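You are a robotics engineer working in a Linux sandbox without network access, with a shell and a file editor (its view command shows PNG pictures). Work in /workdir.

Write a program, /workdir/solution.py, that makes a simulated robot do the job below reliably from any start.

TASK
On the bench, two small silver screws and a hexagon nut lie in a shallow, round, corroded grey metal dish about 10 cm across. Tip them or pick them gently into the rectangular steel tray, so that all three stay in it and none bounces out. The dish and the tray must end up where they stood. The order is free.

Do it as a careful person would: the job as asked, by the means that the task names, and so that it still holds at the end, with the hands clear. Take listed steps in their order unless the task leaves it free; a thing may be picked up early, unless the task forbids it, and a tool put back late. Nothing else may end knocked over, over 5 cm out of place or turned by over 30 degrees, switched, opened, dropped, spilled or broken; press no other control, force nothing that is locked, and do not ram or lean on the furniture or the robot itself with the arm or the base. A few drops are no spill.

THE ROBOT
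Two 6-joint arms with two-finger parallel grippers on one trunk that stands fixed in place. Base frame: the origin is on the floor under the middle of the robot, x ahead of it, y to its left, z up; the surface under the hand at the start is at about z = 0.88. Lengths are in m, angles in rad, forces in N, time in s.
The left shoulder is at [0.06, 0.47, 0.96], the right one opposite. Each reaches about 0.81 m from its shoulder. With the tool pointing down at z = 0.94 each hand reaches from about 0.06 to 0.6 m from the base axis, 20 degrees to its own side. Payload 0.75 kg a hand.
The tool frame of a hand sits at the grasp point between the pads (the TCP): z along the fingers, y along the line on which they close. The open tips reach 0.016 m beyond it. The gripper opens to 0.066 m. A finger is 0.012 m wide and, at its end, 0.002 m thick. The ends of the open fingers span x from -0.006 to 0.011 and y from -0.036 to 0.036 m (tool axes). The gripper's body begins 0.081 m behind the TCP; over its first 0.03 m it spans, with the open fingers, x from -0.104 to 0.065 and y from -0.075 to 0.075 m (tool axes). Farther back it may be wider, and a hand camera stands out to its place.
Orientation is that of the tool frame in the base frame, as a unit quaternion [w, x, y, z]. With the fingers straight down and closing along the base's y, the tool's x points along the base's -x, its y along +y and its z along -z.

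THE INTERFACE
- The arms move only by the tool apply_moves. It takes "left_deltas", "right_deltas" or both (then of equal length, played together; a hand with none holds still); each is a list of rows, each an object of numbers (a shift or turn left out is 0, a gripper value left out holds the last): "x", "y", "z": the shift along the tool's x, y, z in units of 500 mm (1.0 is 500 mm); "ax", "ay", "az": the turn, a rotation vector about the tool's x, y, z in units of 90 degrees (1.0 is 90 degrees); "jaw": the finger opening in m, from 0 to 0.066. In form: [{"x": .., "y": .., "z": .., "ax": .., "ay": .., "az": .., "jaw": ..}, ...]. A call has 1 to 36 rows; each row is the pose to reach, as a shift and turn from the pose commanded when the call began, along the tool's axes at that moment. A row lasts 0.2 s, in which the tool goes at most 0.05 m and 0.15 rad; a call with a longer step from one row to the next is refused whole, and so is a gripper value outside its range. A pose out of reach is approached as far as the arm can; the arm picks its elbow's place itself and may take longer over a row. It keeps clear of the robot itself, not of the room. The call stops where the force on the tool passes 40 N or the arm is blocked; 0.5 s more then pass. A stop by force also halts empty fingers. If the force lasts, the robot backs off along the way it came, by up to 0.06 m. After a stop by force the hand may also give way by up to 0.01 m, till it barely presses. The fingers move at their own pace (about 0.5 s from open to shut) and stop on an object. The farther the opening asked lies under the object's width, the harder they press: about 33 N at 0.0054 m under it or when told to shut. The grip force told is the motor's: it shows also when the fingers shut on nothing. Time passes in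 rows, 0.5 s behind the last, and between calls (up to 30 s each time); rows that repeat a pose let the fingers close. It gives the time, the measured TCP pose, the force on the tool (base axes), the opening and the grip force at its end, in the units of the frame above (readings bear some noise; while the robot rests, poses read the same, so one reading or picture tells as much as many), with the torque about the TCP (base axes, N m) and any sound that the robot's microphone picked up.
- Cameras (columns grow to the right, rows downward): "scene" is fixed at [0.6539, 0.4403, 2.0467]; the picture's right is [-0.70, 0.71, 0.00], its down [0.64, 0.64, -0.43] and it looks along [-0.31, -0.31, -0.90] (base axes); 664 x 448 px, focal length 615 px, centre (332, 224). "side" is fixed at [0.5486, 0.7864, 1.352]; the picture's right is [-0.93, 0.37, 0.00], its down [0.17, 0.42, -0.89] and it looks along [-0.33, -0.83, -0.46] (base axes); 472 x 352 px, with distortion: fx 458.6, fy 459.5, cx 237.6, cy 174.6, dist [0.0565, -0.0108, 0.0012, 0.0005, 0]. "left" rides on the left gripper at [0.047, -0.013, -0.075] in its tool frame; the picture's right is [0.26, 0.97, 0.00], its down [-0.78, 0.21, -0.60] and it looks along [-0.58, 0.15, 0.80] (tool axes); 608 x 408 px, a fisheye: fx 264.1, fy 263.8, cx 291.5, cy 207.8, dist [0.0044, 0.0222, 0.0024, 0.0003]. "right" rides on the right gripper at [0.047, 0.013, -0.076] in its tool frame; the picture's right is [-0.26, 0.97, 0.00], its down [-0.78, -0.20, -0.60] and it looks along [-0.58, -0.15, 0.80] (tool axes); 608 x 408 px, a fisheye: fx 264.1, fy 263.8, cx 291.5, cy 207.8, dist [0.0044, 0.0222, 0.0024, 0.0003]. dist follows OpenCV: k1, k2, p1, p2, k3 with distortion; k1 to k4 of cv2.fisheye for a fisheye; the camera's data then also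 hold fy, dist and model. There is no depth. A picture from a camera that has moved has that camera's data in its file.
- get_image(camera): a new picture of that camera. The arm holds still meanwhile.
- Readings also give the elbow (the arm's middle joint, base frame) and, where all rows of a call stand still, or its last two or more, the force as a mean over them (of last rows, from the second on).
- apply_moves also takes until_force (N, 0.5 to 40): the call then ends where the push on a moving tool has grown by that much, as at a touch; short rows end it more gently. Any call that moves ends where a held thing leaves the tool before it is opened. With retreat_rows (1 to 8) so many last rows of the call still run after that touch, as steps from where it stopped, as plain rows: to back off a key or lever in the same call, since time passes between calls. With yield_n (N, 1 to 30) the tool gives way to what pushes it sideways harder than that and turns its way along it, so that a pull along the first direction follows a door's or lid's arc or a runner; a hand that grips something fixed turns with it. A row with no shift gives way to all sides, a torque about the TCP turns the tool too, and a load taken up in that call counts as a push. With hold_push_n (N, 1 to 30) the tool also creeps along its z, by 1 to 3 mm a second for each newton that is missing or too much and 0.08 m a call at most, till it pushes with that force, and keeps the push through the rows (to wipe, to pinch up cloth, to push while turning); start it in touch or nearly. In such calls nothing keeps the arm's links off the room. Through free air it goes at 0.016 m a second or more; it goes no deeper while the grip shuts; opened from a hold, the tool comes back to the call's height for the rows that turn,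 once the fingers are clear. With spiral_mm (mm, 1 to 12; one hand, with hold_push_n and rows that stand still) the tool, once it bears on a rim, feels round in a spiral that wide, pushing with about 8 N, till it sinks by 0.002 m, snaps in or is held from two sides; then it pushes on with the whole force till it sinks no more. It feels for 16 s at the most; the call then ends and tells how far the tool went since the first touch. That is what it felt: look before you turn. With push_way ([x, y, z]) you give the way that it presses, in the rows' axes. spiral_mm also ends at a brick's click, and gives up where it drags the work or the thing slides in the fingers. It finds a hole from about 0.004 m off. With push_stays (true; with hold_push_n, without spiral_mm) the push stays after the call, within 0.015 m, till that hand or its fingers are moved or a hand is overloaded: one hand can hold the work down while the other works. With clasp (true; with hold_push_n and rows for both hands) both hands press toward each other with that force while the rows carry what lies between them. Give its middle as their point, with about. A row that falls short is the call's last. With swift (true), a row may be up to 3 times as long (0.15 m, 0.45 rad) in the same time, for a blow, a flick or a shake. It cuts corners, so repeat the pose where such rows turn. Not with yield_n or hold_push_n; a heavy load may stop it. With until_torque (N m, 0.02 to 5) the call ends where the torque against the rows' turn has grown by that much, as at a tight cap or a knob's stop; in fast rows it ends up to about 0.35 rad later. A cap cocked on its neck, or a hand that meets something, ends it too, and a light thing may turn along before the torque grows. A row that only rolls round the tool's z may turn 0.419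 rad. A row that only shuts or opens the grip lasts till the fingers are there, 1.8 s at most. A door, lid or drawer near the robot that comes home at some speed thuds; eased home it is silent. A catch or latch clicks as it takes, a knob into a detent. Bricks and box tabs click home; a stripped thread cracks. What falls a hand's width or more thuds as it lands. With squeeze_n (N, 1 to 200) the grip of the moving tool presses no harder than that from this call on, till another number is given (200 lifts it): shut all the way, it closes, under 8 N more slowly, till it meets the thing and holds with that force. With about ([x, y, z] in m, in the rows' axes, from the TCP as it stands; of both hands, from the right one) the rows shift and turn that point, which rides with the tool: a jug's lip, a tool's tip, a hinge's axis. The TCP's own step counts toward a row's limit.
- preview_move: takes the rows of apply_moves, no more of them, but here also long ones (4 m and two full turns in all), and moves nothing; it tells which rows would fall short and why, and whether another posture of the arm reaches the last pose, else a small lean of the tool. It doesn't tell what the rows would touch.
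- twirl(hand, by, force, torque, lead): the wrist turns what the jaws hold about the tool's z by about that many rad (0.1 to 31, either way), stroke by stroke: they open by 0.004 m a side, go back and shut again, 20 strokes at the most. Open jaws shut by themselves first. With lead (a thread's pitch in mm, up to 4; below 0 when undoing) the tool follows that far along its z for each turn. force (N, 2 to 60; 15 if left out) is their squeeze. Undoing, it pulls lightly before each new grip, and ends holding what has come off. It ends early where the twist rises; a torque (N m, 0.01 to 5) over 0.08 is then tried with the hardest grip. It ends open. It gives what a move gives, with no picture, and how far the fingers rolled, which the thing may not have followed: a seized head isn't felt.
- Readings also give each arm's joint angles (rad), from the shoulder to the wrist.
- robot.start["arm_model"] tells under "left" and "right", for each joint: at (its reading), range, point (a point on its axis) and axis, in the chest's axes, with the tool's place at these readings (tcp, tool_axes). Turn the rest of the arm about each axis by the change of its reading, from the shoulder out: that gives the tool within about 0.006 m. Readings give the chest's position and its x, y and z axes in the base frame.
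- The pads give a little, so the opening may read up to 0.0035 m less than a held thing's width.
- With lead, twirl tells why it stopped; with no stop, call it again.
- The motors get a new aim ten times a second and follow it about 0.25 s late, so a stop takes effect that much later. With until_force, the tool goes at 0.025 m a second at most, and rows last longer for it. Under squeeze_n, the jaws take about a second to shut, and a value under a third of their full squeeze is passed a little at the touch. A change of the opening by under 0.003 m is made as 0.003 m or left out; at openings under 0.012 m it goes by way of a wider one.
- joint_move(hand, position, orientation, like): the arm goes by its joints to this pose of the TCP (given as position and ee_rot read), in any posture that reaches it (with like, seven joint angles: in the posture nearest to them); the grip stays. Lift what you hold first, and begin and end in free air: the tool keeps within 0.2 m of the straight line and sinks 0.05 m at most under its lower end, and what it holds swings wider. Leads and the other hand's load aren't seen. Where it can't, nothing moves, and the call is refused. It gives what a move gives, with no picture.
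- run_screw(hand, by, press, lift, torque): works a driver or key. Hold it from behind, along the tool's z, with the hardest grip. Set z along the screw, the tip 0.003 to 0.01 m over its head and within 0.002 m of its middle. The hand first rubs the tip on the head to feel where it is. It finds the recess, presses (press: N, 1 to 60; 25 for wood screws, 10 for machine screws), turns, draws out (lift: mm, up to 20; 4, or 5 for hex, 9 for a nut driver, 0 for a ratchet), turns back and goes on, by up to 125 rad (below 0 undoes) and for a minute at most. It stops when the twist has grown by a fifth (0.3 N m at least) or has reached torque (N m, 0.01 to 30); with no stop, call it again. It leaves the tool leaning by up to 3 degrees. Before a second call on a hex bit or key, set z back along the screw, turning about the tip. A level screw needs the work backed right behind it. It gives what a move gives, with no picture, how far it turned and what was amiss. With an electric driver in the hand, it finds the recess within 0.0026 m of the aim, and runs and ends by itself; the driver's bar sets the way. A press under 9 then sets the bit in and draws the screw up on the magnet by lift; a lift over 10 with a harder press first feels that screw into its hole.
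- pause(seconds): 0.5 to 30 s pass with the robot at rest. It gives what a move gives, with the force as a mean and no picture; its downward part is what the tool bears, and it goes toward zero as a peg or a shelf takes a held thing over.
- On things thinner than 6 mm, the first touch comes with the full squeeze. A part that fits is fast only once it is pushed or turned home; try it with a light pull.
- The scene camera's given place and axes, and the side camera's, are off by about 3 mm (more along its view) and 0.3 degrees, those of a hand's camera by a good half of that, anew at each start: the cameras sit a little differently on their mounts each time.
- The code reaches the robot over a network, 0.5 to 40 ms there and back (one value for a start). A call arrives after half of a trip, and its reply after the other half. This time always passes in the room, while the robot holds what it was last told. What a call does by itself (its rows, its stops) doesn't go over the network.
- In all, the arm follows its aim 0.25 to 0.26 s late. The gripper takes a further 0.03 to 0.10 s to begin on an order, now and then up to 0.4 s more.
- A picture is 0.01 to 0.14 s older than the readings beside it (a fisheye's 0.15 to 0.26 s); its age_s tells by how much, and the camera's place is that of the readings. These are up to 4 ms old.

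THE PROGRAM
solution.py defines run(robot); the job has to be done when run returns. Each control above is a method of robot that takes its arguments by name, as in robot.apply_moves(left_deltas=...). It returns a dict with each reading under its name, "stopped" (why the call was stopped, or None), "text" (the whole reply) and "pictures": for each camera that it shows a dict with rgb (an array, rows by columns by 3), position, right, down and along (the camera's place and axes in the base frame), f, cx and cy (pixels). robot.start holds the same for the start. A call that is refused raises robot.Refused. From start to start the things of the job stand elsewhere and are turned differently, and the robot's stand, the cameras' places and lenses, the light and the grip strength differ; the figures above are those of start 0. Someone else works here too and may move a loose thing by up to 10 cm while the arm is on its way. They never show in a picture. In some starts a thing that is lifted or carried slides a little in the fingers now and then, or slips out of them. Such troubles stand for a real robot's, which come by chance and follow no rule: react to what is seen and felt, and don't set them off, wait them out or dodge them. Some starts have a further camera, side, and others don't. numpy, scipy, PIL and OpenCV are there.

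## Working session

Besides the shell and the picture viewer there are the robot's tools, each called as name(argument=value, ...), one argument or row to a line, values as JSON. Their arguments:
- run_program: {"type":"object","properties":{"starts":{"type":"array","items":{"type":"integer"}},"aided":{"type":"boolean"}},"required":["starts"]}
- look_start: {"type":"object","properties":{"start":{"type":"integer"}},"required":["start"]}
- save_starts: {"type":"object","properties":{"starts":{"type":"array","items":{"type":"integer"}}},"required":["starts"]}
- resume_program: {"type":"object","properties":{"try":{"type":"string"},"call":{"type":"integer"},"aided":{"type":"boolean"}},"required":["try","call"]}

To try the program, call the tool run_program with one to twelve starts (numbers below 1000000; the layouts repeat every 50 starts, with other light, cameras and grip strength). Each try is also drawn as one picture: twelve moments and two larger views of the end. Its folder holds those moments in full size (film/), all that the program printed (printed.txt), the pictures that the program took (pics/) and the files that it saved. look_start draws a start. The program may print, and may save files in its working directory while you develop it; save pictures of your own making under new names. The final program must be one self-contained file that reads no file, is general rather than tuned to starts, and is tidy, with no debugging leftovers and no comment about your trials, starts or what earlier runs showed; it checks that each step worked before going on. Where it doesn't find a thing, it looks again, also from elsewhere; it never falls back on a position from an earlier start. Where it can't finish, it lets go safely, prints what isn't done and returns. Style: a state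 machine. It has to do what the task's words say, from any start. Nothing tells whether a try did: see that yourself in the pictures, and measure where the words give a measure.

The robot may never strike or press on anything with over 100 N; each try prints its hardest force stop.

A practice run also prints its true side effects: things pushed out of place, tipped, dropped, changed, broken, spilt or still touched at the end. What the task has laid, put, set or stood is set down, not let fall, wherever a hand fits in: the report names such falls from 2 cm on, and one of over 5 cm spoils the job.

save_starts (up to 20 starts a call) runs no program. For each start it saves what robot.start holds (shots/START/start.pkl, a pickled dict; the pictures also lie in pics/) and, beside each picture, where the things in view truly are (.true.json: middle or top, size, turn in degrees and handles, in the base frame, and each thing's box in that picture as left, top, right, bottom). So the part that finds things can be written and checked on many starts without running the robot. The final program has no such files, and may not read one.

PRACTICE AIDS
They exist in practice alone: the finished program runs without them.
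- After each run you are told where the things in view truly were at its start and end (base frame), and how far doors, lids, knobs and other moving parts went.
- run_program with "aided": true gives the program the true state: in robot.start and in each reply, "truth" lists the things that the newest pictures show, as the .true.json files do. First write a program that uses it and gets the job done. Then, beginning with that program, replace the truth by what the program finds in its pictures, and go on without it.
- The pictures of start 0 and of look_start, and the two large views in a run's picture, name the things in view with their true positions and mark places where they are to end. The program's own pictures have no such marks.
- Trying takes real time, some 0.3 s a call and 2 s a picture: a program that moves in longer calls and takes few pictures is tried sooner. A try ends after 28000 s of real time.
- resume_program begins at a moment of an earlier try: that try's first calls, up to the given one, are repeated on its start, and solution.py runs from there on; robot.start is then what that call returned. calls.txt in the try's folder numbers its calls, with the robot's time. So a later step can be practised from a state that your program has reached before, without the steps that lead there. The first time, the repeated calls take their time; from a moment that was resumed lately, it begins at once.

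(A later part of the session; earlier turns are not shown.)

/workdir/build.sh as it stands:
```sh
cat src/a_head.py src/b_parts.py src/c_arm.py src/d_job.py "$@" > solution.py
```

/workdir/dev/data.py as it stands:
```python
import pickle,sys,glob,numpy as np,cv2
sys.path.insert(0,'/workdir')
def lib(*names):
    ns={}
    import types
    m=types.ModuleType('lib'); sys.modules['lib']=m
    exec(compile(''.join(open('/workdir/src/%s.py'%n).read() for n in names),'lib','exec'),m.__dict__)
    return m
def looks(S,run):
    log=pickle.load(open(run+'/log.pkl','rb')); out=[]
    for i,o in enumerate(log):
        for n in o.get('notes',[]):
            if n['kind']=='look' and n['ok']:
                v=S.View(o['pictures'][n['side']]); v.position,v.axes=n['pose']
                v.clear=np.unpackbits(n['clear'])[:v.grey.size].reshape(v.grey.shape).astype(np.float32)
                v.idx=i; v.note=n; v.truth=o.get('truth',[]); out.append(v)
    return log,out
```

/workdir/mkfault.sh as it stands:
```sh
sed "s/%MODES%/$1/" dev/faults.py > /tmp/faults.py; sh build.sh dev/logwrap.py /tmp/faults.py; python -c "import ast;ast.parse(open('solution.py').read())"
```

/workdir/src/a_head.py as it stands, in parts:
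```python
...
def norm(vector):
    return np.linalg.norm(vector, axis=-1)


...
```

View /tmp/a.png

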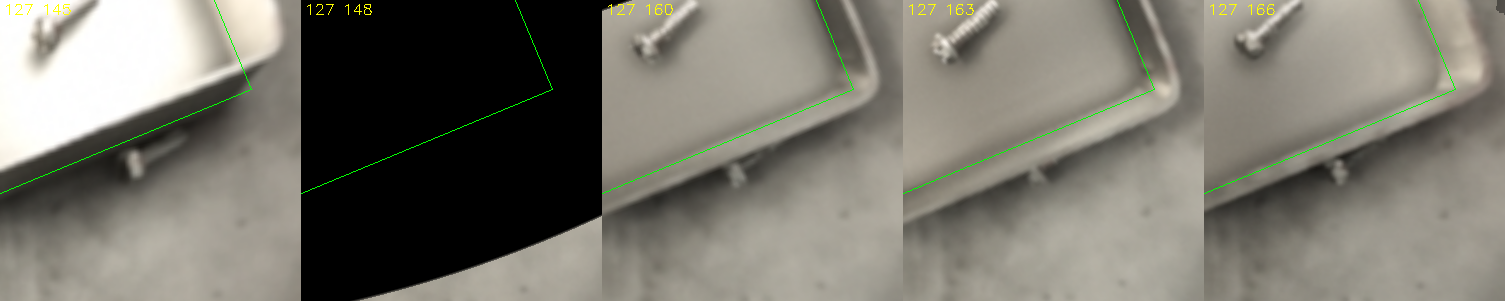

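run_program(
  starts=[130,131,132,133,134,135,136,137],
  aided=true,
)

```text
start 130: the program ran to its end; ended at 139 s after 74 calls; force stops 0; side effects: none; picture: runs/015_start130/film.png
truly, at the start (base frame, m): loose screw middle [0.437, -0.003, 0.896], turned -90.0 degrees; steel parts tray middle [0.394, 0.236, 0.891], turned -160.0 degrees; loose screw middle [0.418, -0.057, 0.896], turned 129.0 degrees; large nut middle [0.455, -0.04, 0.896], turned -90.0 degrees; fitted regulator middle [0.591, 0.25, 1.022], turned -90.0 degrees; regulator screw middle [0.601, 0.226, 1.009], turned -90.0 degrees; corroded end plate middle [0.43, -0.03, 0.886], turned -90.0 degrees; regulator screw middle [0.601, 0.273, 1.009], turned -90.0 degrees; shaft nut middle [0.615, 0.03, 1.026], turned -70.0 degrees; ribbed pulley middle [0.615, 0.03, 1.017], turned -70.0 degrees; clean alternator middle [0.62, 0.25, 0.956], turned -90.0 degrees; pulley-up alternator middle [0.615, 0.03, 0.956], turned -70.0 degrees; upper middle drawer middle [0.391, 0.327, 0.736], slid to 0.0 (shut 0.0, open 0.32); bright rotor middle [0.613, -0.11, 0.929], turned -90.0 degrees; upper right drawer middle [0.391, -0.198, 0.736], slid to 0.0 (shut 0.0, open 0.32); rusty rotor middle [0.613, -0.23, 0.929], turned -90.0 degrees
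truly, at the end (base frame, m): loose screw middle [0.355, 0.226, 0.888], turned -113.0 degrees; steel parts tray middle [0.394, 0.236, 0.891], turned -160.0 degrees; loose screw middle [0.393, 0.239, 0.888], turned 74.0 degrees; large nut middle [0.428, 0.251, 0.888], turned -29.0 degrees; vice handle middle [0.66, -0.615, 0.942], turned to 2160.0 degrees (shut 0.0, open 6480.0)
truly, parts that move: upper middle drawer slides from 0 (shut) to 320 (open) mm: 0 at the start, 0 to 0 on the way, 0 at the end; upper right drawer slides from 0 (shut) to 320 (open) mm: 0 at the start, 0 to 0 on the way, 0 at the end; vice handle turns from 0 (shut) to 6480 (open) degrees: 2160 at the start, 2160 to 2160 on the way, 2160 at the end; vice jaw slides from 0 (shut) to 90 (open) mm: 30 at the start, 30 to 30 on the way, 30 at the end; lower middle drawer slides from 0 (shut) to 320 (open) mm: 0 at the start, 0 to 0 on the way, 0 at the end; lower right drawer slides from 0 (shut) to 320 (open) mm: 0 at the start, 0 to 0 on the way, 0 at the end
The mode is shank 1
Done: both screws and the nut lie in the tray.

start 131: the program ran to its end; ended at 141 s after 77 calls; force stops 0; side effects: none; picture: runs/015_start131/film.png
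truly, at the start (base frame, m): loose screw middle [0.487, -0.003, 0.896], turned -90.0 degrees; steel parts tray middle [0.405, 0.227, 0.891], turned 5.0 degrees; loose screw middle [0.468, -0.057, 0.896], turned 129.0 degrees; large nut middle [0.505, -0.04, 0.896], turned -90.0 degrees; corroded end plate middle [0.48, -0.03, 0.886], turned -90.0 degrees; fitted regulator middle [0.641, 0.25, 1.022], turned -90.0 degrees; regulator screw middle [0.651, 0.226, 1.009], turned -90.0 degrees; shaft nut middle [0.665, 0.03, 1.026], turned -70.0 degrees; ribbed pulley middle [0.665, 0.03, 1.017], turned -70.0 degrees; regulator screw middle [0.651, 0.273, 1.009], turned -90.0 degrees; pulley-up alternator middle [0.665, 0.03, 0.956], turned -70.0 degrees; upper right drawer middle [0.441, -0.198, 0.736], slid to 0.0 (shut 0.0, open 0.32); bright rotor middle [0.663, -0.11, 0.929], turned -90.0 degrees
truly, at the end (base frame, m): loose screw middle [0.374, 0.223, 0.888], turned -120.0 degrees; steel parts tray middle [0.405, 0.227, 0.891], turned 5.0 degrees; loose screw middle [0.412, 0.231, 0.888], turned -132.0 degrees; large nut middle [0.441, 0.229, 0.888], turned -47.0 degrees; sealed white parts bag middle [0.558, 0.663, 0.904]
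truly, parts that move: upper right drawer slides from 0 (shut) to 320 (open) mm: 0 at the start, 0 to 0 on the way, 0 at the end; upper middle drawer slides from 0 (shut) to 320 (open) mm: 0 at the start, 0 to 0 on the way, 0 at the end; lower middle drawer slides from 0 (shut) to 320 (open) mm: 0 at the start, 0 to 0 on the way, 0 at the end; lower right drawer slides from 0 (shut) to 320 (open) mm: 0 at the start, 0 to 0 on the way, 0 at the end
The mode is head 2
Done: both screws and the nut lie in the tray.

start 132: the program ran to its end; ended at 138 s after 77 calls; force stops 0; side effects: none; picture: runs/015_start132/film.png
truly, at the start (base frame, m): loose screw middle [0.437, -0.003, 0.896], turned -90.0 degrees; steel parts tray middle [0.381, 0.196, 0.891], turned -56.0 degrees; loose screw middle [0.418, -0.057, 0.896], turned 129.0 degrees; large nut middle [0.455, -0.04, 0.896], turned -90.0 degrees; corroded end plate middle [0.43, -0.03, 0.886], turned -90.0 degrees; fitted regulator middle [0.591, 0.25, 1.022], turned -90.0 degrees; regulator screw middle [0.601, 0.273, 1.009], turned -90.0 degrees; shaft nut middle [0.615, 0.03, 1.026], turned -70.0 degrees; ribbed pulley middle [0.615, 0.03, 1.017], turned -70.0 degrees; clean alternator middle [0.62, 0.25, 0.956], turned -90.0 degrees; pulley-up alternator middle [0.615, 0.03, 0.956], turned -70.0 degrees; upper middle drawer middle [0.391, 0.327, 0.736], slid to 0.0 (shut 0.0, open 0.32); bright rotor middle [0.613, -0.11, 0.929], turned -90.0 degrees; upper right drawer middle [0.391, -0.198, 0.736], slid to 0.0 (shut 0.0, open 0.32); rusty rotor middle [0.613, -0.23, 0.929], turned -90.0 degrees
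truly, at the end (base frame, m): loose screw middle [0.38, 0.197, 0.888], turned -149.0 degrees; steel parts tray middle [0.381, 0.196, 0.891], turned -56.0 degrees; loose screw middle [0.409, 0.166, 0.888], turned 90.0 degrees; large nut middle [0.358, 0.228, 0.888], turned -40.0 degrees; vice handle middle [0.66, -0.615, 0.942], turned to 2160.0 degrees (shut 0.0, open 6480.0); vice jaw middle [0.66, -0.528, 0.958], slid to 0.03 (shut 0.0, open 0.09)
truly, parts that move: upper middle drawer slides from 0 (shut) to 320 (open) mm: 0 at the start, 0 to 0 on the way, 0 at the end; upper right drawer slides from 0 (shut) to 320 (open) mm: 0 at the start, 0 to 0 on the way, 0 at the end; vice handle turns from 0 (shut) to 6480 (open) degrees: 2160 at the start, 2160 to 2160 on the way, 2160 at the end; vice jaw slides from 0 (shut) to 90 (open) mm: 30 at the start, 30 to 30 on the way, 30 at the end; red case latch turns from 0 (shut) to 80 (open) degrees: 0 at the start, 0 to 0 on the way, 0 at the end; lower right drawer slides from 0 (shut) to 320 (open) mm: 0 at the start, 0 to 0 on the way, 0 at the end; lower middle drawer slides from 0 (shut) to 320 (open) mm: 0 at the start, 0 to 0 on the way, 0 at the end
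The mode is head 0
Done: both screws and the nut lie in the tray.

start 133: the program ran to its end; ended at 385 s after 191 calls; force stops 0; side effects: none; picture: runs/015_start133/film.png
truly, at the start (base frame, m): loose screw middle [0.437, -0.003, 0.896], turned -90.0 degrees; steel parts tray middle [0.396, 0.132, 0.891], turned -33.0 degrees; loose screw middle [0.418, -0.057, 0.896], turned 129.0 degrees; large nut middle [0.455, -0.04, 0.896], turned -90.0 degrees; corroded end plate middle [0.43, -0.03, 0.886], turned -90.0 degrees; fitted regulator middle [0.591, 0.25, 1.022], turned -90.0 degrees; shaft nut middle [0.615, 0.03, 1.026], turned -70.0 degrees; ribbed pulley middle [0.615, 0.03, 1.017], turned -70.0 degrees; regulator screw middle [0.601, 0.273, 1.009], turned -90.0 degrees; pulley-up alternator middle [0.615, 0.03, 0.956], turned -70.0 degrees; bright rotor middle [0.613, -0.11, 0.929], turned -90.0 degrees; clean alternator middle [0.62, 0.25, 0.956], turned -90.0 degrees; rusty rotor middle [0.613, -0.23, 0.929], turned -90.0 degrees; upper right drawer middle [0.391, -0.198, 0.736], slid to 0.0 (shut 0.0, open 0.32)
truly, at the end (base frame, m): loose screw middle [0.44, 0.114, 0.888], turned -64.0 degrees; steel parts tray middle [0.396, 0.132, 0.891], turned -33.0 degrees; loose screw middle [0.409, 0.133, 0.888], turned 120.0 degrees; large nut middle [0.366, 0.152, 0.888], turned -106.0 degrees; vice handle middle [0.66, -0.615, 0.942], turned to 2160.0 degrees (shut 0.0, open 6480.0); vice jaw middle [0.66, -0.528, 0.958], slid to 0.03 (shut 0.0, open 0.09)
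truly, parts that move: upper right drawer slides from 0 (shut) to 320 (open) mm: 0 at the start, 0 to 0 on the way, 0 at the end; vice handle turns from 0 (shut) to 6480 (open) degrees: 2160 at the start, 2160 to 2160 on the way, 2160 at the end; vice jaw slides from 0 (shut) to 90 (open) mm: 30 at the start, 30 to 30 on the way, 30 at the end; red case latch turns from 0 (shut) to 80 (open) degrees: 0 at the start, 0 to 0 on the way, 0 at the end; upper middle drawer slides from 0 (shut) to 320 (open) mm: 0 at the start, 0 to 0 on the way, 0 at the end; lower right drawer slides from 0 (shut) to 320 (open) mm: 0 at the start, 0 to 0 on the way, 0 at the end; lower middle drawer slides from 0 (shut) to 320 (open) mm: 0 at the start, 0 to 0 on the way, 0 at the end
The mode is lump 1
search_bench: a part is missing, and not to be seen on the bench
Done: both screws and the nut lie in the tray.

start 134: the program ran to its end; ended at 157 s after 86 calls; force stops 0; side effects: none; picture: runs/015_start134/film.png
truly, at the start (base frame, m): loose screw middle [0.487, -0.003, 0.896], turned -90.0 degrees; steel parts tray middle [0.409, 0.254, 0.891], turned 157.0 degrees; loose screw middle [0.468, -0.057, 0.896], turned 129.0 degrees; large nut middle [0.505, -0.04, 0.896], turned -90.0 degrees; corroded end plate middle [0.48, -0.03, 0.886], turned -90.0 degrees; fitted regulator middle [0.641, 0.25, 1.022], turned -90.0 degrees; upper right drawer middle [0.441, -0.198, 0.736], slid to 0.0 (shut 0.0, open 0.32); shaft nut middle [0.665, 0.03, 1.026], turned -70.0 degrees; ribbed pulley middle [0.665, 0.03, 1.017], turned -70.0 degrees; bright rotor middle [0.663, -0.11, 0.929], turned -90.0 degrees; pulley-up alternator middle [0.665, 0.03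, 0.956], turned -70.0 degrees; clean alternator middle [0.67, 0.25, 0.956], turned -90.0 degrees; upper middle drawer middle [0.441, 0.327, 0.736], slid to 0.0 (shut 0.0, open 0.32); rusty rotor middle [0.663, -0.23, 0.929], turned -90.0 degrees
truly, at the end (base frame, m): loose screw middle [0.405, 0.255, 0.888], turned -141.0 degrees; steel parts tray middle [0.409, 0.254, 0.891], turned 157.0 degrees; loose screw middle [0.442, 0.24, 0.888], turned 77.0 degrees; large nut middle [0.374, 0.267, 0.888], turned -94.0 degrees
truly, parts that move: upper right drawer slides from 0 (shut) to 320 (open) mm: 0 at the start, 0 to 0 on the way, 0 at the end; upper middle drawer slides from 0 (shut) to 320 (open) mm: 0 at the start, 0 to 0 on the way, 0 at the end; lower right drawer slides from 0 (shut) to 320 (open) mm: 0 at the start, 0 to 0 on the way, 0 at the end; lower middle drawer slides from 0 (shut) to 320 (open) mm: 0 at the start, 0 to 0 on the way, 0 at the end
The mode is shank 1
Done: both screws and the nut lie in the tray.

start 135: the program ran to its end; ended at 555 s after 264 calls; force stops 0; side effects: none; picture: runs/015_start135/film.png
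truly, at the start (base frame, m): loose screw middle [0.437, 0.047, 0.896], turned -90.0 degrees; steel parts tray middle [0.359, 0.268, 0.891], turned -32.0 degrees; loose screw middle [0.418, -0.007, 0.896], turned 129.0 degrees; large nut middle [0.455, 0.01, 0.896], turned -90.0 degrees; corroded end plate middle [0.43, 0.02, 0.886], turned -90.0 degrees; fitted regulator middle [0.591, 0.3, 1.022], turned -90.0 degrees; regulator screw middle [0.601, 0.276, 1.009], turned -90.0 degrees; regulator screw middle [0.601, 0.323, 1.009], turned -90.0 degrees; clean alternator middle [0.62, 0.3, 0.956], turned -90.0 degrees; shaft nut middle [0.615, 0.08, 1.026], turned -70.0 degrees; ribbed pulley middle [0.615, 0.08, 1.017], turned -70.0 degrees; pulley-up alternator middle [0.615, 0.08, 0.956], turned -70.0 degrees; bright rotor middle [0.613, -0.06, 0.929], turned -90.0 degrees; upper middle drawer middle [0.391, 0.377, 0.736], slid to 0.0 (shut 0.0, open 0.32); upper right drawer middle [0.391, -0.148, 0.736], slid to 0.0 (shut 0.0, open 0.32); rusty rotor middle [0.613, -0.18, 0.929], turned -90.0 degrees
truly, at the end (base frame, m): loose screw middle [0.364, 0.269, 0.888], turned -118.0 degrees; steel parts tray middle [0.359, 0.268, 0.891], turned -32.0 degrees; loose screw middle [0.391, 0.25, 0.888], turned 165.0 degrees; large nut middle [0.328, 0.29, 0.888], turned -93.0 degrees; vice handle middle [0.66, -0.565, 0.942], turned to 2160.0 degrees (shut 0.0, open 6480.0)
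truly, parts that move: upper middle drawer slides from 0 (shut) to 320 (open) mm: 0 at the start, 0 to 0 on the way, 0 at the end; upper right drawer slides from 0 (shut) to 320 (open) mm: 0 at the start, 0 to 0 on the way, 0 at the end; vice handle turns from 0 (shut) to 6480 (open) degrees: 2160 at the start, 2160 to 2160 on the way, 2160 at the end; red case latch turns from 0 (shut) to 80 (open) degrees: 0 at the start, 0 to 0 on the way, 0 at the end; lower middle drawer slides from 0 (shut) to 320 (open) mm: 0 at the start, 0 to 0 on the way, 0 at the end; lower right drawer slides from 0 (shut) to 320 (open) mm: 0 at the start, 0 to 0 on the way, 0 at the end
The mode is lump 1
STOP 70 apply_moves stopped in row 13 (left hand): the held thing left the tool; the commanded pose is now the measured one
The lump slipped out of the fingers.
search_bench: a part is missing, and not to be seen on the bench
search_bench: a part is missing, and not to be seen on the bench
Not done: a screw isn't seen in the tray; a screw isn't seen in the tray.

start 136: the program ran to its end; ended at 245 s after 128 calls; force stops 0; side effects: none; picture: runs/015_start136/film.png
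truly, at the start (base frame, m): loose screw middle [0.437, -0.003, 0.896], turned -90.0 degrees; steel parts tray middle [0.349, 0.181, 0.891], turned 29.0 degrees; loose screw middle [0.418, -0.057, 0.896], turned 129.0 degrees; large nut middle [0.455, -0.04, 0.896], turned -90.0 degrees; corroded end plate middle [0.43, -0.03, 0.886], turned -90.0 degrees; shaft nut middle [0.615, 0.03, 1.026], turned -70.0 degrees; ribbed pulley middle [0.615, 0.03, 1.017], turned -70.0 degrees; fitted regulator middle [0.591, 0.25, 1.022], turned -90.0 degrees; pulley-up alternator middle [0.615, 0.03, 0.956], turned -70.0 degrees; bright rotor middle [0.613, -0.11, 0.929], turned -90.0 degrees; upper right drawer middle [0.391, -0.198, 0.736], slid to 0.0 (shut 0.0, open 0.32); clean alternator middle [0.62, 0.25, 0.956], turned -90.0 degrees; rusty rotor middle [0.613, -0.23, 0.929], turned -90.0 degrees; upper middle drawer middle [0.391, 0.327, 0.736], slid to 0.0 (shut 0.0, open 0.32)
truly, at the end (base frame, m): loose screw middle [0.381, 0.197, 0.888], turned -63.0 degrees; steel parts tray middle [0.348, 0.18, 0.891], turned 29.0 degrees; loose screw middle [0.348, 0.182, 0.888], turned 149.0 degrees; large nut middle [0.319, 0.158, 0.888], turned -66.0 degrees; black screwdriver middle [0.414, 0.694, 0.892], turned -35.0 degrees; T-handle wrench middle [0.389, 0.837, 0.887], turned -90.0 degrees; sealed white parts bag middle [0.508, 0.663, 0.904]; cross-peen hammer middle [0.31, 0.865, 0.894], turned -102.0 degrees; flat clear wrapper middle [0.544, 0.862, 0.881], its own corners [[0.511, 0.929, 0.881], [0.494, 0.806, 0.88], [0.578, 0.794, 0.881], [0.595, 0.917, 0.881]], 100% lying open; vice handle middle [0.66, -0.616, 0.942], turned to 2160.0 degrees (shut 0.0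, open 6480.0); vice jaw middle [0.66, -0.528, 0.958], slid to 0.03 (shut 0.0, open 0.09)
truly, parts that move: upper right drawer slides from 0 (shut) to 320 (open) mm: 0 at the start, 0 to 0 on the way, 0 at the end; upper middle drawer slides from 0 (shut) to 320 (open) mm: 0 at the start, 0 to 0 on the way, 0 at the end; vice handle turns from 0 (shut) to 6480 (open) degrees: 2160 at the start, 2160 to 2160 on the way, 2160 at the end; vice jaw slides from 0 (shut) to 90 (open) mm: 30 at the start, 30 to 30 on the way, 30 at the end; red case latch turns from 0 (shut) to 80 (open) degrees: 0 at the start, 0 to 0 on the way, 0 at the end; lower right drawer slides from 0 (shut) to 320 (open) mm: 0 at the start, 0 to 0 on the way, 0 at the end; lower middle drawer slides from 0 (shut) to 320 (open) mm: 0 at the start, 0 to 0 on the way, 0 at the end
The mode is lump 0
STOP 19 apply_moves stopped in row 5 (left hand): the held thing left the tool; the commanded pose is now the measured one
The screw slipped out of the fingers.
STOP 100 apply_moves stopped in row 15 (left hand): the held thing left the tool; the commanded pose is now the measured one
The lump slipped out of the fingers.
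Done: both screws and the nut lie in the tray.

start 137: the program ran to its end; ended at 150 s after 83 calls; force stops 0; side effects: none; picture: runs/015_start137/film.png
truly, at the start (base frame, m): loose screw middle [0.437, -0.003, 0.896], turned -90.0 degrees; steel parts tray middle [0.298, 0.094, 0.891], turned -98.0 degrees; loose screw middle [0.418, -0.057, 0.896], turned 129.0 degrees; large nut middle [0.455, -0.04, 0.896], turned -90.0 degrees; corroded end plate middle [0.43, -0.03, 0.886], turned -90.0 degrees; fitted regulator middle [0.591, 0.25, 1.022], turned -90.0 degrees; regulator screw middle [0.601, 0.226, 1.009], turned -90.0 degrees; shaft nut middle [0.615, 0.03, 1.026], turned -70.0 degrees; ribbed pulley middle [0.615, 0.03, 1.017], turned -70.0 degrees; regulator screw middle [0.601, 0.273, 1.009], turned -90.0 degrees; upper right drawer middle [0.391, -0.198, 0.736], slid to 0.0 (shut 0.0, open 0.32); pulley-up alternator middle [0.615, 0.03, 0.956], turned -70.0 degrees; bright rotor middle [0.613, -0.11, 0.929], turned -90.0 degrees; rusty rotor middle [0.613, -0.23, 0.929], turned -90.0 degrees; clean alternator middle [0.62, 0.25, 0.956], turned -90.0 degrees; upper middle drawer middle [0.391, 0.327, 0.736], slid to 0.0 (shut 0.0, open 0.32)
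truly, at the end (base frame, m): loose screw middle [0.302, 0.091, 0.888], turned -153.0 degrees; steel parts tray middle [0.298, 0.094, 0.891], turned -98.0 degrees; loose screw middle [0.306, 0.139, 0.888], turned 177.0 degrees; large nut middle [0.294, 0.058, 0.888], turned -60.0 degrees; vice handle middle [0.66, -0.616, 0.942], turned to 2160.0 degrees (shut 0.0, open 6480.0); vice jaw middle [0.66, -0.528, 0.958], slid to 0.03 (shut 0.0, open 0.09)
truly, parts that move: upper right drawer slides from 0 (shut) to 320 (open) mm: 0 at the start, 0 to 0 on the way, 0 at the end; upper middle drawer slides from 0 (shut) to 320 (open) mm: 0 at the start, 0 to 0 on the way, 0 at the end; vice handle turns from 0 (shut) to 6480 (open) degrees: 2160 at the start, 2160 to 2160 on the way, 2160 at the end; vice jaw slides from 0 (shut) to 90 (open) mm: 30 at the start, 30 to 30 on the way, 30 at the end; lower right drawer slides from 0 (shut) to 320 (open) mm: 0 at the start, 0 to 0 on the way, 0 at the end; lower middle drawer slides from 0 (shut) to 320 (open) mm: 0 at the start, 0 to 0 on the way, 0 at the end
The mode is head 2
Done: both screws and the nut lie in the tray.
```

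```bash
cd /workdir && sh mkfault.sh "['drop','tray','dish','blind','relay']"
```

```text
(no output)
```

run_program(
  starts=[116,138,139,150,151,152,153,159,165,166],
  aided=true,
)

```text
start 116: the program ran to its end; ended at 295 s after 158 calls; force stops 0; side effects: none; picture: runs/016_start116/film.png
truly, at the start (base frame, m): loose screw middle [0.437, -0.103, 0.896], turned -90.0 degrees; steel parts tray middle [0.374, 0.161, 0.891], turned -81.0 degrees; loose screw middle [0.418, -0.157, 0.896], turned 129.0 degrees; large nut middle [0.455, -0.14, 0.896], turned -90.0 degrees; corroded end plate middle [0.43, -0.13, 0.886], turned -90.0 degrees; shaft nut middle [0.615, -0.07, 1.026], turned -70.0 degrees; ribbed pulley middle [0.615, -0.07, 1.017], turned -70.0 degrees; fitted regulator middle [0.591, 0.15, 1.022], turned -90.0 degrees; pulley-up alternator middle [0.615, -0.07, 0.956], turned -70.0 degrees; bright rotor middle [0.613, -0.21, 0.929], turned -90.0 degrees; clean alternator middle [0.62, 0.15, 0.956], turned -90.0 degrees; upper right drawer middle [0.391, -0.298, 0.736], slid to 0.0 (shut 0.0, open 0.32); rusty rotor middle [0.613, -0.33, 0.929], turned -90.0 degrees; upper middle drawer middle [0.391, 0.227, 0.736], slid to 0.0 (shut 0.0, open 0.32)
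truly, at the end (base frame, m): loose screw middle [0.374, 0.159, 0.888], turned -129.0 degrees; steel parts tray middle [0.374, 0.161, 0.891], turned -81.0 degrees; loose screw middle [0.383, 0.143, 0.888], turned -61.0 degrees; large nut middle [0.379, 0.124, 0.888], turned -76.0 degrees; vice jaw middle [0.66, -0.628, 0.958], slid to 0.03 (shut 0.0, open 0.09)
truly, parts that move: upper right drawer slides from 0 (shut) to 320 (open) mm: 0 at the start, 0 to 0 on the way, 0 at the end; upper middle drawer slides from 0 (shut) to 320 (open) mm: 0 at the start, 0 to 0 on the way, 0 at the end; vice jaw slides from 0 (shut) to 90 (open) mm: 30 at the start, 30 to 30 on the way, 30 at the end; vice handle turns from 0 (shut) to 6480 (open) degrees: 2160 at the start, 2160 to 2160 on the way, 2160 at the end; red case latch turns from 0 (shut) to 80 (open) degrees: 0 at the start, 0 to 0 on the way, 0 at the end; tool case lid turns from 0 (shut) to 110 (open) degrees: -0 at the start, -0 to -0 on the way, -0 at the end; lower middle drawer slides from 0 (shut) to 320 (open) mm: 0 at the start, 0 to 0 on the way, 0 at the end; lower right drawer slides from 0 (shut) to 320 (open) mm: 0 at the start, 0 to 0 on the way, 0 at the end
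The mode is drop 1
The drop at [ 0.42  -0.038  0.92 ]
The screw slipped out of the fingers.
STOP 65 apply_moves stopped in row 5 (left hand): the held thing left the tool; the commanded pose is now the measured one
The screw slipped out of the fingers.
STOP 89 apply_moves stopped in row 18 (left hand): the held thing left the tool; the commanded pose is now the measured one
The screw slipped out of the fingers.
The drop at [0.379 0.137 0.921]
The screw slipped out of the fingers.
Done: both screws and the nut lie in the tray.

start 138: the program ran to its end; ended at 350 s after 187 calls; force stops 0; side effects: none; picture: runs/016_start138/film.png
truly, at the start (base frame, m): loose screw middle [0.437, 0.047, 0.896], turned -90.0 degrees; steel parts tray middle [0.412, 0.288, 0.891], turned 127.0 degrees; loose screw middle [0.418, -0.007, 0.896], turned 129.0 degrees; large nut middle [0.455, 0.01, 0.896], turned -90.0 degrees; corroded end plate middle [0.43, 0.02, 0.886], turned -90.0 degrees; fitted regulator middle [0.591, 0.3, 1.022], turned -90.0 degrees; regulator screw middle [0.601, 0.276, 1.009], turned -90.0 degrees; regulator screw middle [0.601, 0.323, 1.009], turned -90.0 degrees; shaft nut middle [0.615, 0.08, 1.026], turned -70.0 degrees; ribbed pulley middle [0.615, 0.08, 1.017], turned -70.0 degrees; bright rotor middle [0.613, -0.06, 0.929], turned -90.0 degrees; upper right drawer middle [0.391, -0.148, 0.736], slid to 0.0 (shut 0.0, open 0.32); pulley-up alternator middle [0.615, 0.08, 0.956], turned -70.0 degrees; clean alternator middle [0.62, 0.3, 0.956], turned -90.0 degrees; rusty rotor middle [0.613, -0.18, 0.929], turned -90.0 degrees; upper middle drawer middle [0.391, 0.377, 0.736], slid to 0.0 (shut 0.0, open 0.32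)
truly, at the end (base frame, m): loose screw middle [0.419, 0.285, 0.895], turned 41.0 degrees; steel parts tray middle [0.411, 0.287, 0.891], turned 127.0 degrees; loose screw middle [0.433, 0.259, 0.888], turned 168.0 degrees; large nut middle [0.389, 0.318, 0.888], turned 107.0 degrees
truly, parts that move: upper right drawer slides from 0 (shut) to 320 (open) mm: 0 at the start, 0 to 0 on the way, 0 at the end; upper middle drawer slides from 0 (shut) to 320 (open) mm: 0 at the start, 0 to 0 on the way, 0 at the end; vice handle turns from 0 (shut) to 6480 (open) degrees: 2160 at the start, 2160 to 2160 on the way, 2160 at the end; lower right drawer slides from 0 (shut) to 320 (open) mm: 0 at the start, 0 to 0 on the way, 0 at the end; lower middle drawer slides from 0 (shut) to 320 (open) mm: 0 at the start, 0 to 0 on the way, 0 at the end
The mode is drop 0
The drop at [0.453 0.067 0.92 ]
The nut slipped out of the fingers.
The drop at [0.411 0.212 0.922]
The screw slipped out of the fingers.
Done: both screws and the nut lie in the tray.

start 139: the program ran to its end; ended at 145 s after 84 calls; force stops 0; side effects: none; picture: runs/016_start139/film.png
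truly, at the start (base frame, m): loose screw middle [0.437, -0.003, 0.896], turned -90.0 degrees; steel parts tray middle [0.422, 0.241, 0.891], turned -160.0 degrees; loose screw middle [0.418, -0.057, 0.896], turned 129.0 degrees; large nut middle [0.455, -0.04, 0.896], turned -90.0 degrees; corroded end plate middle [0.43, -0.03, 0.886], turned -90.0 degrees; fitted regulator middle [0.591, 0.25, 1.022], turned -90.0 degrees; regulator screw middle [0.601, 0.226, 1.009], turned -90.0 degrees; regulator screw middle [0.601, 0.273, 1.009], turned -90.0 degrees; shaft nut middle [0.615, 0.03, 1.026], turned -70.0 degrees; ribbed pulley middle [0.615, 0.03, 1.017], turned -70.0 degrees; clean alternator middle [0.62, 0.25, 0.956], turned -90.0 degrees; bright rotor middle [0.613, -0.11, 0.929], turned -90.0 degrees; upper right drawer middle [0.391, -0.198, 0.736], slid to 0.0 (shut 0.0, open 0.32); pulley-up alternator middle [0.615, 0.03, 0.956], turned -70.0 degrees; rusty rotor middle [0.613, -0.23, 0.929], turned -90.0 degrees; upper middle drawer middle [0.391, 0.327, 0.736], slid to 0.0 (shut 0.0, open 0.32)
truly, at the end (base frame, m): loose screw middle [0.386, 0.231, 0.888], turned -23.0 degrees; steel parts tray middle [0.422, 0.241, 0.891], turned -160.0 degrees; loose screw middle [0.424, 0.244, 0.888], turned 164.0 degrees; large nut middle [0.458, 0.255, 0.888], turned -28.0 degrees; vice handle middle [0.66, -0.615, 0.942], turned to 2160.0 degrees (shut 0.0, open 6480.0)
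truly, parts that move: upper right drawer slides from 0 (shut) to 320 (open) mm: 0 at the start, 0 to 0 on the way, 0 at the end; upper middle drawer slides from 0 (shut) to 320 (open) mm: 0 at the start, 0 to 0 on the way, 0 at the end; vice handle turns from 0 (shut) to 6480 (open) degrees: 2160 at the start, 2160 to 2160 on the way, 2160 at the end; lower middle drawer slides from 0 (shut) to 320 (open) mm: 0 at the start, 0 to 0 on the way, 0 at the end; lower right drawer slides from 0 (shut) to 320 (open) mm: 0 at the start, 0 to 0 on the way, 0 at the end
The mode is blind 2
Done: both screws and the nut lie in the tray.

start 150: the program ran to its end; ended at 344 s after 203 calls; force stops 0; side effects: none; picture: runs/016_start150/film.png
truly, at the start (base frame, m): loose screw middle [0.437, 0.047, 0.896], turned -90.0 degrees; steel parts tray middle [0.395, 0.3, 0.891], turned 157.0 degrees; loose screw middle [0.418, -0.007, 0.896], turned 129.0 degrees; large nut middle [0.455, 0.01, 0.896], turned -90.0 degrees; corroded end plate middle [0.43, 0.02, 0.886], turned -90.0 degrees; fitted regulator middle [0.591, 0.3, 1.022], turned -90.0 degrees; regulator screw middle [0.601, 0.276, 1.009], turned -90.0 degrees; regulator screw middle [0.601, 0.323, 1.009], turned -90.0 degrees; shaft nut middle [0.615, 0.08, 1.026], turned -70.0 degrees; ribbed pulley middle [0.615, 0.08, 1.017], turned -70.0 degrees; bright rotor middle [0.613, -0.06, 0.929], turned -90.0 degrees; pulley-up alternator middle [0.615, 0.08, 0.956], turned -70.0 degrees; clean alternator middle [0.62, 0.3, 0.956], turned -90.0 degrees; upper right drawer middle [0.391, -0.148, 0.736], slid to 0.0 (shut 0.0, open 0.32); rusty rotor middle [0.613, -0.18, 0.929],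 turned -90.0 degrees; upper middle drawer middle [0.391, 0.377, 0.736], slid to 0.0 (shut 0.0, open 0.32)
truly, at the end (base frame, m): loose screw middle [0.395, 0.302, 0.888], turned -47.0 degrees; steel parts tray middle [0.395, 0.3, 0.891], turned 157.0 degrees; loose screw middle [0.43, 0.285, 0.888], turned 171.0 degrees; large nut middle [0.36, 0.313, 0.888], turned -27.0 degrees; sealed white parts bag middle [0.508, 0.713, 0.904]
truly, parts that move: upper right drawer slides from 0 (shut) to 320 (open) mm: 0 at the start, 0 to 0 on the way, 0 at the end; upper middle drawer slides from 0 (shut) to 320 (open) mm: 0 at the start, 0 to 0 on the way, 0 at the end; vice handle turns from 0 (shut) to 6480 (open) degrees: 2160 at the start, 2160 to 2160 on the way, 2160 at the end; lower middle drawer slides from 0 (shut) to 320 (open) mm: 0 at the start, 0 to 0 on the way, 0 at the end; lower right drawer slides from 0 (shut) to 320 (open) mm: 0 at the start, 0 to 0 on the way, 0 at the end
The mode is relay 1
Done: both screws and the nut lie in the tray.

start 151: the program ran to its end; ended at 131 s after 77 calls; force stops 0; side effects: none; picture: runs/016_start151/film.png
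truly, at the start (base frame, m): loose screw middle [0.437, -0.003, 0.896], turned -90.0 degrees; steel parts tray middle [0.397, 0.166, 0.891], turned 150.0 degrees; loose screw middle [0.418, -0.057, 0.896], turned 129.0 degrees; large nut middle [0.455, -0.04, 0.896], turned -90.0 degrees; corroded end plate middle [0.43, -0.03, 0.886], turned -90.0 degrees; fitted regulator middle [0.591, 0.25, 1.022], turned -90.0 degrees; regulator screw middle [0.601, 0.226, 1.009], turned -90.0 degrees; shaft nut middle [0.615, 0.03, 1.026], turned -70.0 degrees; ribbed pulley middle [0.615, 0.03, 1.017], turned -70.0 degrees; upper right drawer middle [0.391, -0.198, 0.736], slid to 0.0 (shut 0.0, open 0.32); regulator screw middle [0.601, 0.273, 1.009], turned -90.0 degrees; bright rotor middle [0.613, -0.11, 0.929], turned -90.0 degrees; pulley-up alternator middle [0.615, 0.03, 0.956], turned -70.0 degrees; rusty rotor middle [0.613, -0.23, 0.929], turned -90.0 degrees; clean alternator middle [0.62, 0.25, 0.956], turned -90.0 degrees; upper middle drawer middle [0.391, 0.327, 0.736], slid to 0.0 (shut 0.0, open 0.32)
truly, at the end (base frame, m): loose screw middle [0.431, 0.149, 0.888], turned -63.0 degrees; steel parts tray middle [0.397, 0.167, 0.891], turned 151.0 degrees; loose screw middle [0.396, 0.165, 0.888], turned 158.0 degrees; large nut middle [0.366, 0.184, 0.888], turned -57.0 degrees; vice handle middle [0.66, -0.616, 0.942], turned to 2160.0 degrees (shut 0.0, open 6480.0); vice jaw middle [0.66, -0.528, 0.958], slid to 0.03 (shut 0.0, open 0.09)
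truly, parts that move: upper right drawer slides from 0 (shut) to 320 (open) mm: 0 at the start, 0 to 0 on the way, 0 at the end; upper middle drawer slides from 0 (shut) to 320 (open) mm: 0 at the start, 0 to 0 on the way, 0 at the end; vice handle turns from 0 (shut) to 6480 (open) degrees: 2160 at the start, 2160 to 2160 on the way, 2160 at the end; vice jaw slides from 0 (shut) to 90 (open) mm: 30 at the start, 30 to 30 on the way, 30 at the end; lower middle drawer slides from 0 (shut) to 320 (open) mm: 0 at the start, 0 to 0 on the way, 0 at the end; lower right drawer slides from 0 (shut) to 320 (open) mm: 0 at the start, 0 to 0 on the way, 0 at the end
The mode is dish 1
The dish belief shifted [-0.012  0.032]
Done: both screws and the nut lie in the tray.

start 152: the program ran to its end; ended at 264 s after 142 calls; force stops 0; side effects: none; picture: runs/016_start152/film.png
truly, at the start (base frame, m): loose screw middle [0.437, -0.053, 0.896], turned -90.0 degrees; steel parts tray middle [0.411, 0.128, 0.891], turned 57.0 degrees; loose screw middle [0.418, -0.107, 0.896], turned 129.0 degrees; large nut middle [0.455, -0.09, 0.896], turned -90.0 degrees; corroded end plate middle [0.43, -0.08, 0.886], turned -90.0 degrees; fitted regulator middle [0.591, 0.2, 1.022], turned -90.0 degrees; shaft nut middle [0.615, -0.02, 1.026], turned -70.0 degrees; ribbed pulley middle [0.615, -0.02, 1.017], turned -70.0 degrees; bright rotor middle [0.613, -0.16, 0.929], turned -90.0 degrees; pulley-up alternator middle [0.615, -0.02, 0.956], turned -70.0 degrees; upper right drawer middle [0.391, -0.248, 0.736], slid to 0.0 (shut 0.0, open 0.32); clean alternator middle [0.62, 0.2, 0.956], turned -90.0 degrees; rusty rotor middle [0.613, -0.28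, 0.929], turned -90.0 degrees; upper middle drawer middle [0.391, 0.277, 0.736], slid to 0.0 (shut 0.0, open 0.32)
truly, at the end (base frame, m): loose screw middle [0.406, 0.152, 0.888], turned -58.0 degrees; steel parts tray middle [0.411, 0.128, 0.891], turned 57.0 degrees; loose screw middle [0.398, 0.059, 0.888], turned 78.0 degrees; large nut middle [0.389, 0.097, 0.888], turned -62.0 degrees; black screwdriver middle [0.414, 0.644, 0.892], turned -35.0 degrees; T-handle wrench middle [0.389, 0.787, 0.887], turned -90.0 degrees; sealed white parts bag middle [0.508, 0.613, 0.904]; cross-peen hammer middle [0.31, 0.815, 0.894], turned -102.0 degrees; flat clear wrapper middle [0.544, 0.812, 0.881], its own corners [[0.511, 0.879, 0.881], [0.494, 0.756, 0.88], [0.578, 0.744, 0.881], [0.595, 0.867, 0.881]], 100% lying open; vice jaw middle [0.66, -0.578, 0.958], slid to 0.03 (shut 0.0, open 0.09); vice handle middle [0.66, -0.666, 0.942], turned to 2160.0 degrees (shut 0.0, open 6480.0); stubby screwdriver middle [0.368, 0.98, 0.897], turned -99.0 degrees
truly, parts that move: upper right drawer slides from 0 (shut) to 320 (open) mm: 0 at the start, 0 to 0 on the way, 0 at the end; upper middle drawer slides from 0 (shut) to 320 (open) mm: 0 at the start, 0 to 0 on the way, 0 at the end; vice jaw slides from 0 (shut) to 90 (open) mm: 30 at the start, 30 to 30 on the way, 30 at the end; vice handle turns from 0 (shut) to 6480 (open) degrees: 2160 at the start, 2160 to 2160 on the way, 2160 at the end; lower right drawer slides from 0 (shut) to 320 (open) mm: 0 at the start, 0 to 0 on the way, 0 at the end; lower middle drawer slides from 0 (shut) to 320 (open) mm: 0 at the start, 0 to 0 on the way, 0 at the end
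The mode is drop 1
The drop at [0.416 0.054 0.92 ]
The screw slipped out of the fingers.
The drop at [0.386 0.07  0.916]
The screw slipped out of the fingers.
Done: both screws and the nut lie in the tray.

start 153: the program ran to its end; ended at 132 s after 74 calls; force stops 0; side effects: none; picture: runs/016_start153/film.png
truly, at the start (base frame, m): loose screw middle [0.437, -0.003, 0.896], turned -90.0 degrees; steel parts tray middle [0.428, 0.272, 0.891], turned 85.0 degrees; loose screw middle [0.418, -0.057, 0.896], turned 129.0 degrees; large nut middle [0.455, -0.04, 0.896], turned -90.0 degrees; corroded end plate middle [0.43, -0.03, 0.886], turned -90.0 degrees; fitted regulator middle [0.591, 0.25, 1.022], turned -90.0 degrees; shaft nut middle [0.615, 0.03, 1.026], turned -70.0 degrees; ribbed pulley middle [0.615, 0.03, 1.017], turned -70.0 degrees; regulator screw middle [0.601, 0.273, 1.009], turned -90.0 degrees; pulley-up alternator middle [0.615, 0.03, 0.956], turned -70.0 degrees; upper right drawer middle [0.391, -0.198, 0.736], slid to 0.0 (shut 0.0, open 0.32); bright rotor middle [0.613, -0.11, 0.929], turned -90.0 degrees; clean alternator middle [0.62, 0.25, 0.956], turned -90.0 degrees; rusty rotor middle [0.613, -0.23, 0.929], turned -90.0 degrees; upper middle drawer middle [0.391, 0.327, 0.736], slid to 0.0 (shut 0.0, open 0.32)
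truly, at the end (base frame, m): loose screw middle [0.431, 0.312, 0.888], turned -81.0 degrees; steel parts tray middle [0.429, 0.273, 0.891], turned 85.0 degrees; loose screw middle [0.429, 0.274, 0.888], turned 151.0 degrees; large nut middle [0.426, 0.236, 0.888], turned -32.0 degrees; vice handle middle [0.66, -0.616, 0.942], turned to 2160.0 degrees (shut 0.0, open 6480.0); vice jaw middle [0.66, -0.528, 0.958], slid to 0.03 (shut 0.0, open 0.09)
truly, parts that move: upper right drawer slides from 0 (shut) to 320 (open) mm: 0 at the start, 0 to 0 on the way, 0 at the end; upper middle drawer slides from 0 (shut) to 320 (open) mm: 0 at the start, 0 to 0 on the way, 0 at the end; vice handle turns from 0 (shut) to 6480 (open) degrees: 2160 at the start, 2160 to 2160 on the way, 2160 at the end; vice jaw slides from 0 (shut) to 90 (open) mm: 30 at the start, 30 to 30 on the way, 30 at the end; lower right drawer slides from 0 (shut) to 320 (open) mm: 0 at the start, 0 to 0 on the way, 0 at the end; lower middle drawer slides from 0 (shut) to 320 (open) mm: 0 at the start, 0 to 0 on the way, 0 at the end
The mode is dish 2
The dish belief shifted [-0.085 -0.044]
Done: both screws and the nut lie in the tray.

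start 159: the program ran to its end; ended at 268 s after 150 calls; force stops 0; side effects: none; picture: runs/016_start159/film.png
truly, at the start (base frame, m): loose screw middle [0.487, -0.053, 0.896], turned -90.0 degrees; steel parts tray middle [0.475, 0.123, 0.891], turned 6.0 degrees; loose screw middle [0.468, -0.107, 0.896], turned 129.0 degrees; large nut middle [0.505, -0.09, 0.896], turned -90.0 degrees; corroded end plate middle [0.48, -0.08, 0.886], turned -90.0 degrees; fitted regulator middle [0.641, 0.2, 1.022], turned -90.0 degrees; shaft nut middle [0.665, -0.02, 1.026], turned -70.0 degrees; ribbed pulley middle [0.665, -0.02, 1.017], turned -70.0 degrees; regulator screw middle [0.651, 0.223, 1.009], turned -90.0 degrees; upper right drawer middle [0.441, -0.248, 0.736], slid to 0.0 (shut 0.0, open 0.32); pulley-up alternator middle [0.665, -0.02, 0.956], turned -70.0 degrees; bright rotor middle [0.663, -0.16, 0.929], turned -90.0 degrees; clean alternator middle [0.67, 0.2, 0.956], turned -90.0 degrees
truly, at the end (base frame, m): loose screw middle [0.475, 0.125, 0.888], turned -62.0 degrees; steel parts tray middle [0.475, 0.123, 0.891], turned 6.0 degrees; loose screw middle [0.434, 0.096, 0.888], turned -12.0 degrees; large nut middle [0.509, 0.13, 0.888], turned -67.0 degrees
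truly, parts that move: upper right drawer slides from 0 (shut) to 320 (open) mm: 0 at the start, 0 to 0 on the way, 0 at the end; upper middle drawer slides from 0 (shut) to 320 (open) mm: 0 at the start, 0 to 0 on the way, 0 at the end; lower right drawer slides from 0 (shut) to 320 (open) mm: 0 at the start, 0 to 0 on the way, 0 at the end; lower middle drawer slides from 0 (shut) to 320 (open) mm: 0 at the start, 0 to 0 on the way, 0 at the end
The mode is drop 1
The drop at [0.479 0.051 0.924]
The screw slipped out of the fingers.
The drop at [0.468 0.113 0.921]
The screw slipped out of the fingers.
Done: both screws and the nut lie in the tray.

start 165: the program ran to its end; ended at 129 s after 77 calls; force stops 0; side effects: none; picture: runs/016_start165/film.png
truly, at the start (base frame, m): loose screw middle [0.487, -0.053, 0.896], turned -90.0 degrees; steel parts tray middle [0.449, 0.112, 0.891], turned 25.0 degrees; loose screw middle [0.468, -0.107, 0.896], turned 129.0 degrees; large nut middle [0.505, -0.09, 0.896], turned -90.0 degrees; corroded end plate middle [0.48, -0.08, 0.886], turned -90.0 degrees; shaft nut middle [0.665, -0.02, 1.026], turned -70.0 degrees; ribbed pulley middle [0.665, -0.02, 1.017], turned -70.0 degrees; fitted regulator middle [0.641, 0.2, 1.022], turned -90.0 degrees; bright rotor middle [0.663, -0.16, 0.929], turned -90.0 degrees; upper right drawer middle [0.441, -0.248, 0.736], slid to 0.0 (shut 0.0, open 0.32); regulator screw middle [0.651, 0.223, 1.009], turned -90.0 degrees; pulley-up alternator middle [0.665, -0.02, 0.956], turned -70.0 degrees; rusty rotor middle [0.663, -0.28, 0.929], turned -90.0 degrees; clean alternator middle [0.67, 0.2, 0.956], turned -90.0 degrees; upper middle drawer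 middle [0.441, 0.277, 0.736], slid to 0.0 (shut 0.0, open 0.32)
truly, at the end (base frame, m): loose screw middle [0.416, 0.101, 0.888], turned -39.0 degrees; steel parts tray middle [0.449, 0.112, 0.891], turned 25.0 degrees; loose screw middle [0.447, 0.114, 0.888], turned 173.0 degrees; large nut middle [0.48, 0.13, 0.888], turned -69.0 degrees
truly, parts that move: upper right drawer slides from 0 (shut) to 320 (open) mm: 0 at the start, 0 to 0 on the way, 0 at the end; upper middle drawer slides from 0 (shut) to 320 (open) mm: 0 at the start, 0 to 0 on the way, 0 at the end; lower right drawer slides from 0 (shut) to 320 (open) mm: 0 at the start, 0 to 0 on the way, 0 at the end; lower middle drawer slides from 0 (shut) to 320 (open) mm: 0 at the start, 0 to 0 on the way, 0 at the end
The mode is blind 0
Done: both screws and the nut lie in the tray.

start 166: the program ran to its end; ended at 252 s after 134 calls; force stops 0; side effects: none; picture: runs/016_start166/film.png
truly, at the start (base frame, m): loose screw middle [0.437, -0.103, 0.896], turned -90.0 degrees; steel parts tray middle [0.374, 0.161, 0.891], turned -81.0 degrees; loose screw middle [0.418, -0.157, 0.896], turned 129.0 degrees; large nut middle [0.455, -0.14, 0.896], turned -90.0 degrees; corroded end plate middle [0.43, -0.13, 0.886], turned -90.0 degrees; fitted regulator middle [0.591, 0.15, 1.022], turned -90.0 degrees; shaft nut middle [0.615, -0.07, 1.026], turned -70.0 degrees; ribbed pulley middle [0.615, -0.07, 1.017], turned -70.0 degrees; pulley-up alternator middle [0.615, -0.07, 0.956], turned -70.0 degrees; bright rotor middle [0.613, -0.21, 0.929], turned -90.0 degrees; upper right drawer middle [0.391, -0.298, 0.736], slid to 0.0 (shut 0.0, open 0.32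); clean alternator middle [0.62, 0.15, 0.956], turned -90.0 degrees; rusty rotor middle [0.613, -0.33, 0.929], turned -90.0 degrees; upper middle drawer middle [0.391, 0.227, 0.736], slid to 0.0 (shut 0.0, open 0.32)
truly, at the end (base frame, m): loose screw middle [0.379, 0.158, 0.888], turned -1.0 degrees; steel parts tray middle [0.374, 0.161, 0.891], turned -81.0 degrees; loose screw middle [0.372, 0.167, 0.888], turned 146.0 degrees; large nut middle [0.38, 0.124, 0.888], turned -77.0 degrees; T-handle wrench middle [0.389, 0.737, 0.887], turned -90.0 degrees; black screwdriver middle [0.413, 0.594, 0.892], turned -35.0 degrees; cross-peen hammer middle [0.31, 0.765, 0.894], turned -102.0 degrees; sealed white parts bag middle [0.508, 0.563, 0.904]; stubby screwdriver middle [0.368, 0.93, 0.897], turned -99.0 degrees; flat clear wrapper middle [0.544, 0.762, 0.881], its own corners [[0.511, 0.829, 0.881], [0.494, 0.706, 0.88], [0.578, 0.694, 0.881], [0.595, 0.818, 0.881]], 100% lying open; rotor assembly middle [0.49, 0.95, 0.941], turned -108.0 degrees; red screwdriver middle [0.365, 1.009, 0.893], turned -74.0 degrees; thick press ring middle [0.658, 0.728, 0.961], turned -90.0 degrees; vice jaw middle [0.66, -0.628, 0.958], slid to 0.03 (shut 0.0, open 0.09); tool case lid middle [0.656, 0.693, 0.925], turned to -0.0 degrees (shut 0.0, open 110.0)
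truly, parts that move: upper right drawer slides from 0 (shut) to 320 (open) mm: 0 at the start, 0 to 0 on the way, 0 at the end; upper middle drawer slides from 0 (shut) to 320 (open) mm: 0 at the start, 0 to 0 on the way, 0 at the end; vice jaw slides from 0 (shut) to 90 (open) mm: 30 at the start, 30 to 30 on the way, 30 at the end; vice handle turns from 0 (shut) to 6480 (open) degrees: 2160 at the start, 2160 to 2160 on the way, 2160 at the end; tool case lid turns from 0 (shut) to 110 (open) degrees: -0 at the start, -0 to -0 on the way, -0 at the end; lower middle drawer slides from 0 (shut) to 320 (open) mm: 0 at the start, 0 to 0 on the way, 0 at the end; lower right drawer slides from 0 (shut) to 320 (open) mm: 0 at the start, 0 to 0 on the way, 0 at the end
The mode is drop 1
The drop at [ 0.419 -0.036  0.921]
The screw slipped out of the fingers.
The drop at [0.382 0.139 0.919]
The screw slipped out of the fingers.
Done: both screws and the nut lie in the tray.
```

```bash
cd /workdir && ls runs/016_start152 && cat > /tmp/mv.py <<'E'
import sys; sys.path.insert(0,'/workdir/dev')
from data import *
import os
for run in sorted(glob.glob('runs/0*')):
    if not os.path.exists(run+'/log.pkl'): continue
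    log=pickle.load(open(run+'/log.pkl','rb')); last={}; first={}
    sl='slide' in open(run+'/out.txt').read() if os.path.exists(run+'/out.txt') else False
    for i,o in enumerate(log):
        for t in o.get('truth',[]) or []:
            if t['name'] in('steel parts tray','corroded end plate','large nut'):
                c=np.array(t['centre'][:2]); n=t['name']
                if n!='large nut' and n in last and np.linalg.norm(c-last[n])>.008 and not sl: print(run,i,o.get('call',('',))[0],n,last[n].round(3),c.round(3),'%.0f mm'%(1000*np.linalg.norm(c-last[n])))
                last[n]=c
E
python /tmp/mv.py
```

```text
calls.txt
film
film.png
log.pkl
out.txt
pics
printed.txt
solution.py
runs/003_start0 14  corroded end plate [0.431 0.019] [0.439 0.025] 10 mm
runs/010_start100 56 apply_moves steel parts tray [0.395 0.3  ] [0.458 0.303] 63 mm
runs/010_start83 30 apply_moves steel parts tray [0.396 0.132] [0.456 0.137] 60 mm
runs/010_start86 19 apply_moves steel parts tray [0.349 0.181] [0.332 0.115] 68 mm
runs/010_start87 66 apply_moves steel parts tray [0.298 0.094] [0.319 0.117] 31 mm
runs/010_start88 47 apply_moves steel parts tray [0.412 0.288] [0.453 0.221] 79 mm
runs/010_start89 33 apply_moves steel parts tray [0.422 0.241] [0.463 0.289] 63 mm
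runs/012_start121 323 apply_moves steel parts tray [0.369 0.287] [0.387 0.281] 19 mm
runs/012_start121 325 apply_moves steel parts tray [0.385 0.284] [0.382 0.294] 10 mm
runs/012_start121 328 apply_moves steel parts tray [0.382 0.294] [0.48  0.109] 209 mm
runs/012_start123 156 apply_moves steel parts tray [0.387 0.133] [0.417 0.13 ] 30 mm
runs/012_start123 158 apply_moves steel parts tray [0.415 0.13 ] [0.435 0.221] 93 mm
runs/012_start123 161 apply_moves steel parts tray [0.435 0.221] [0.411 0.134] 90 mm
```

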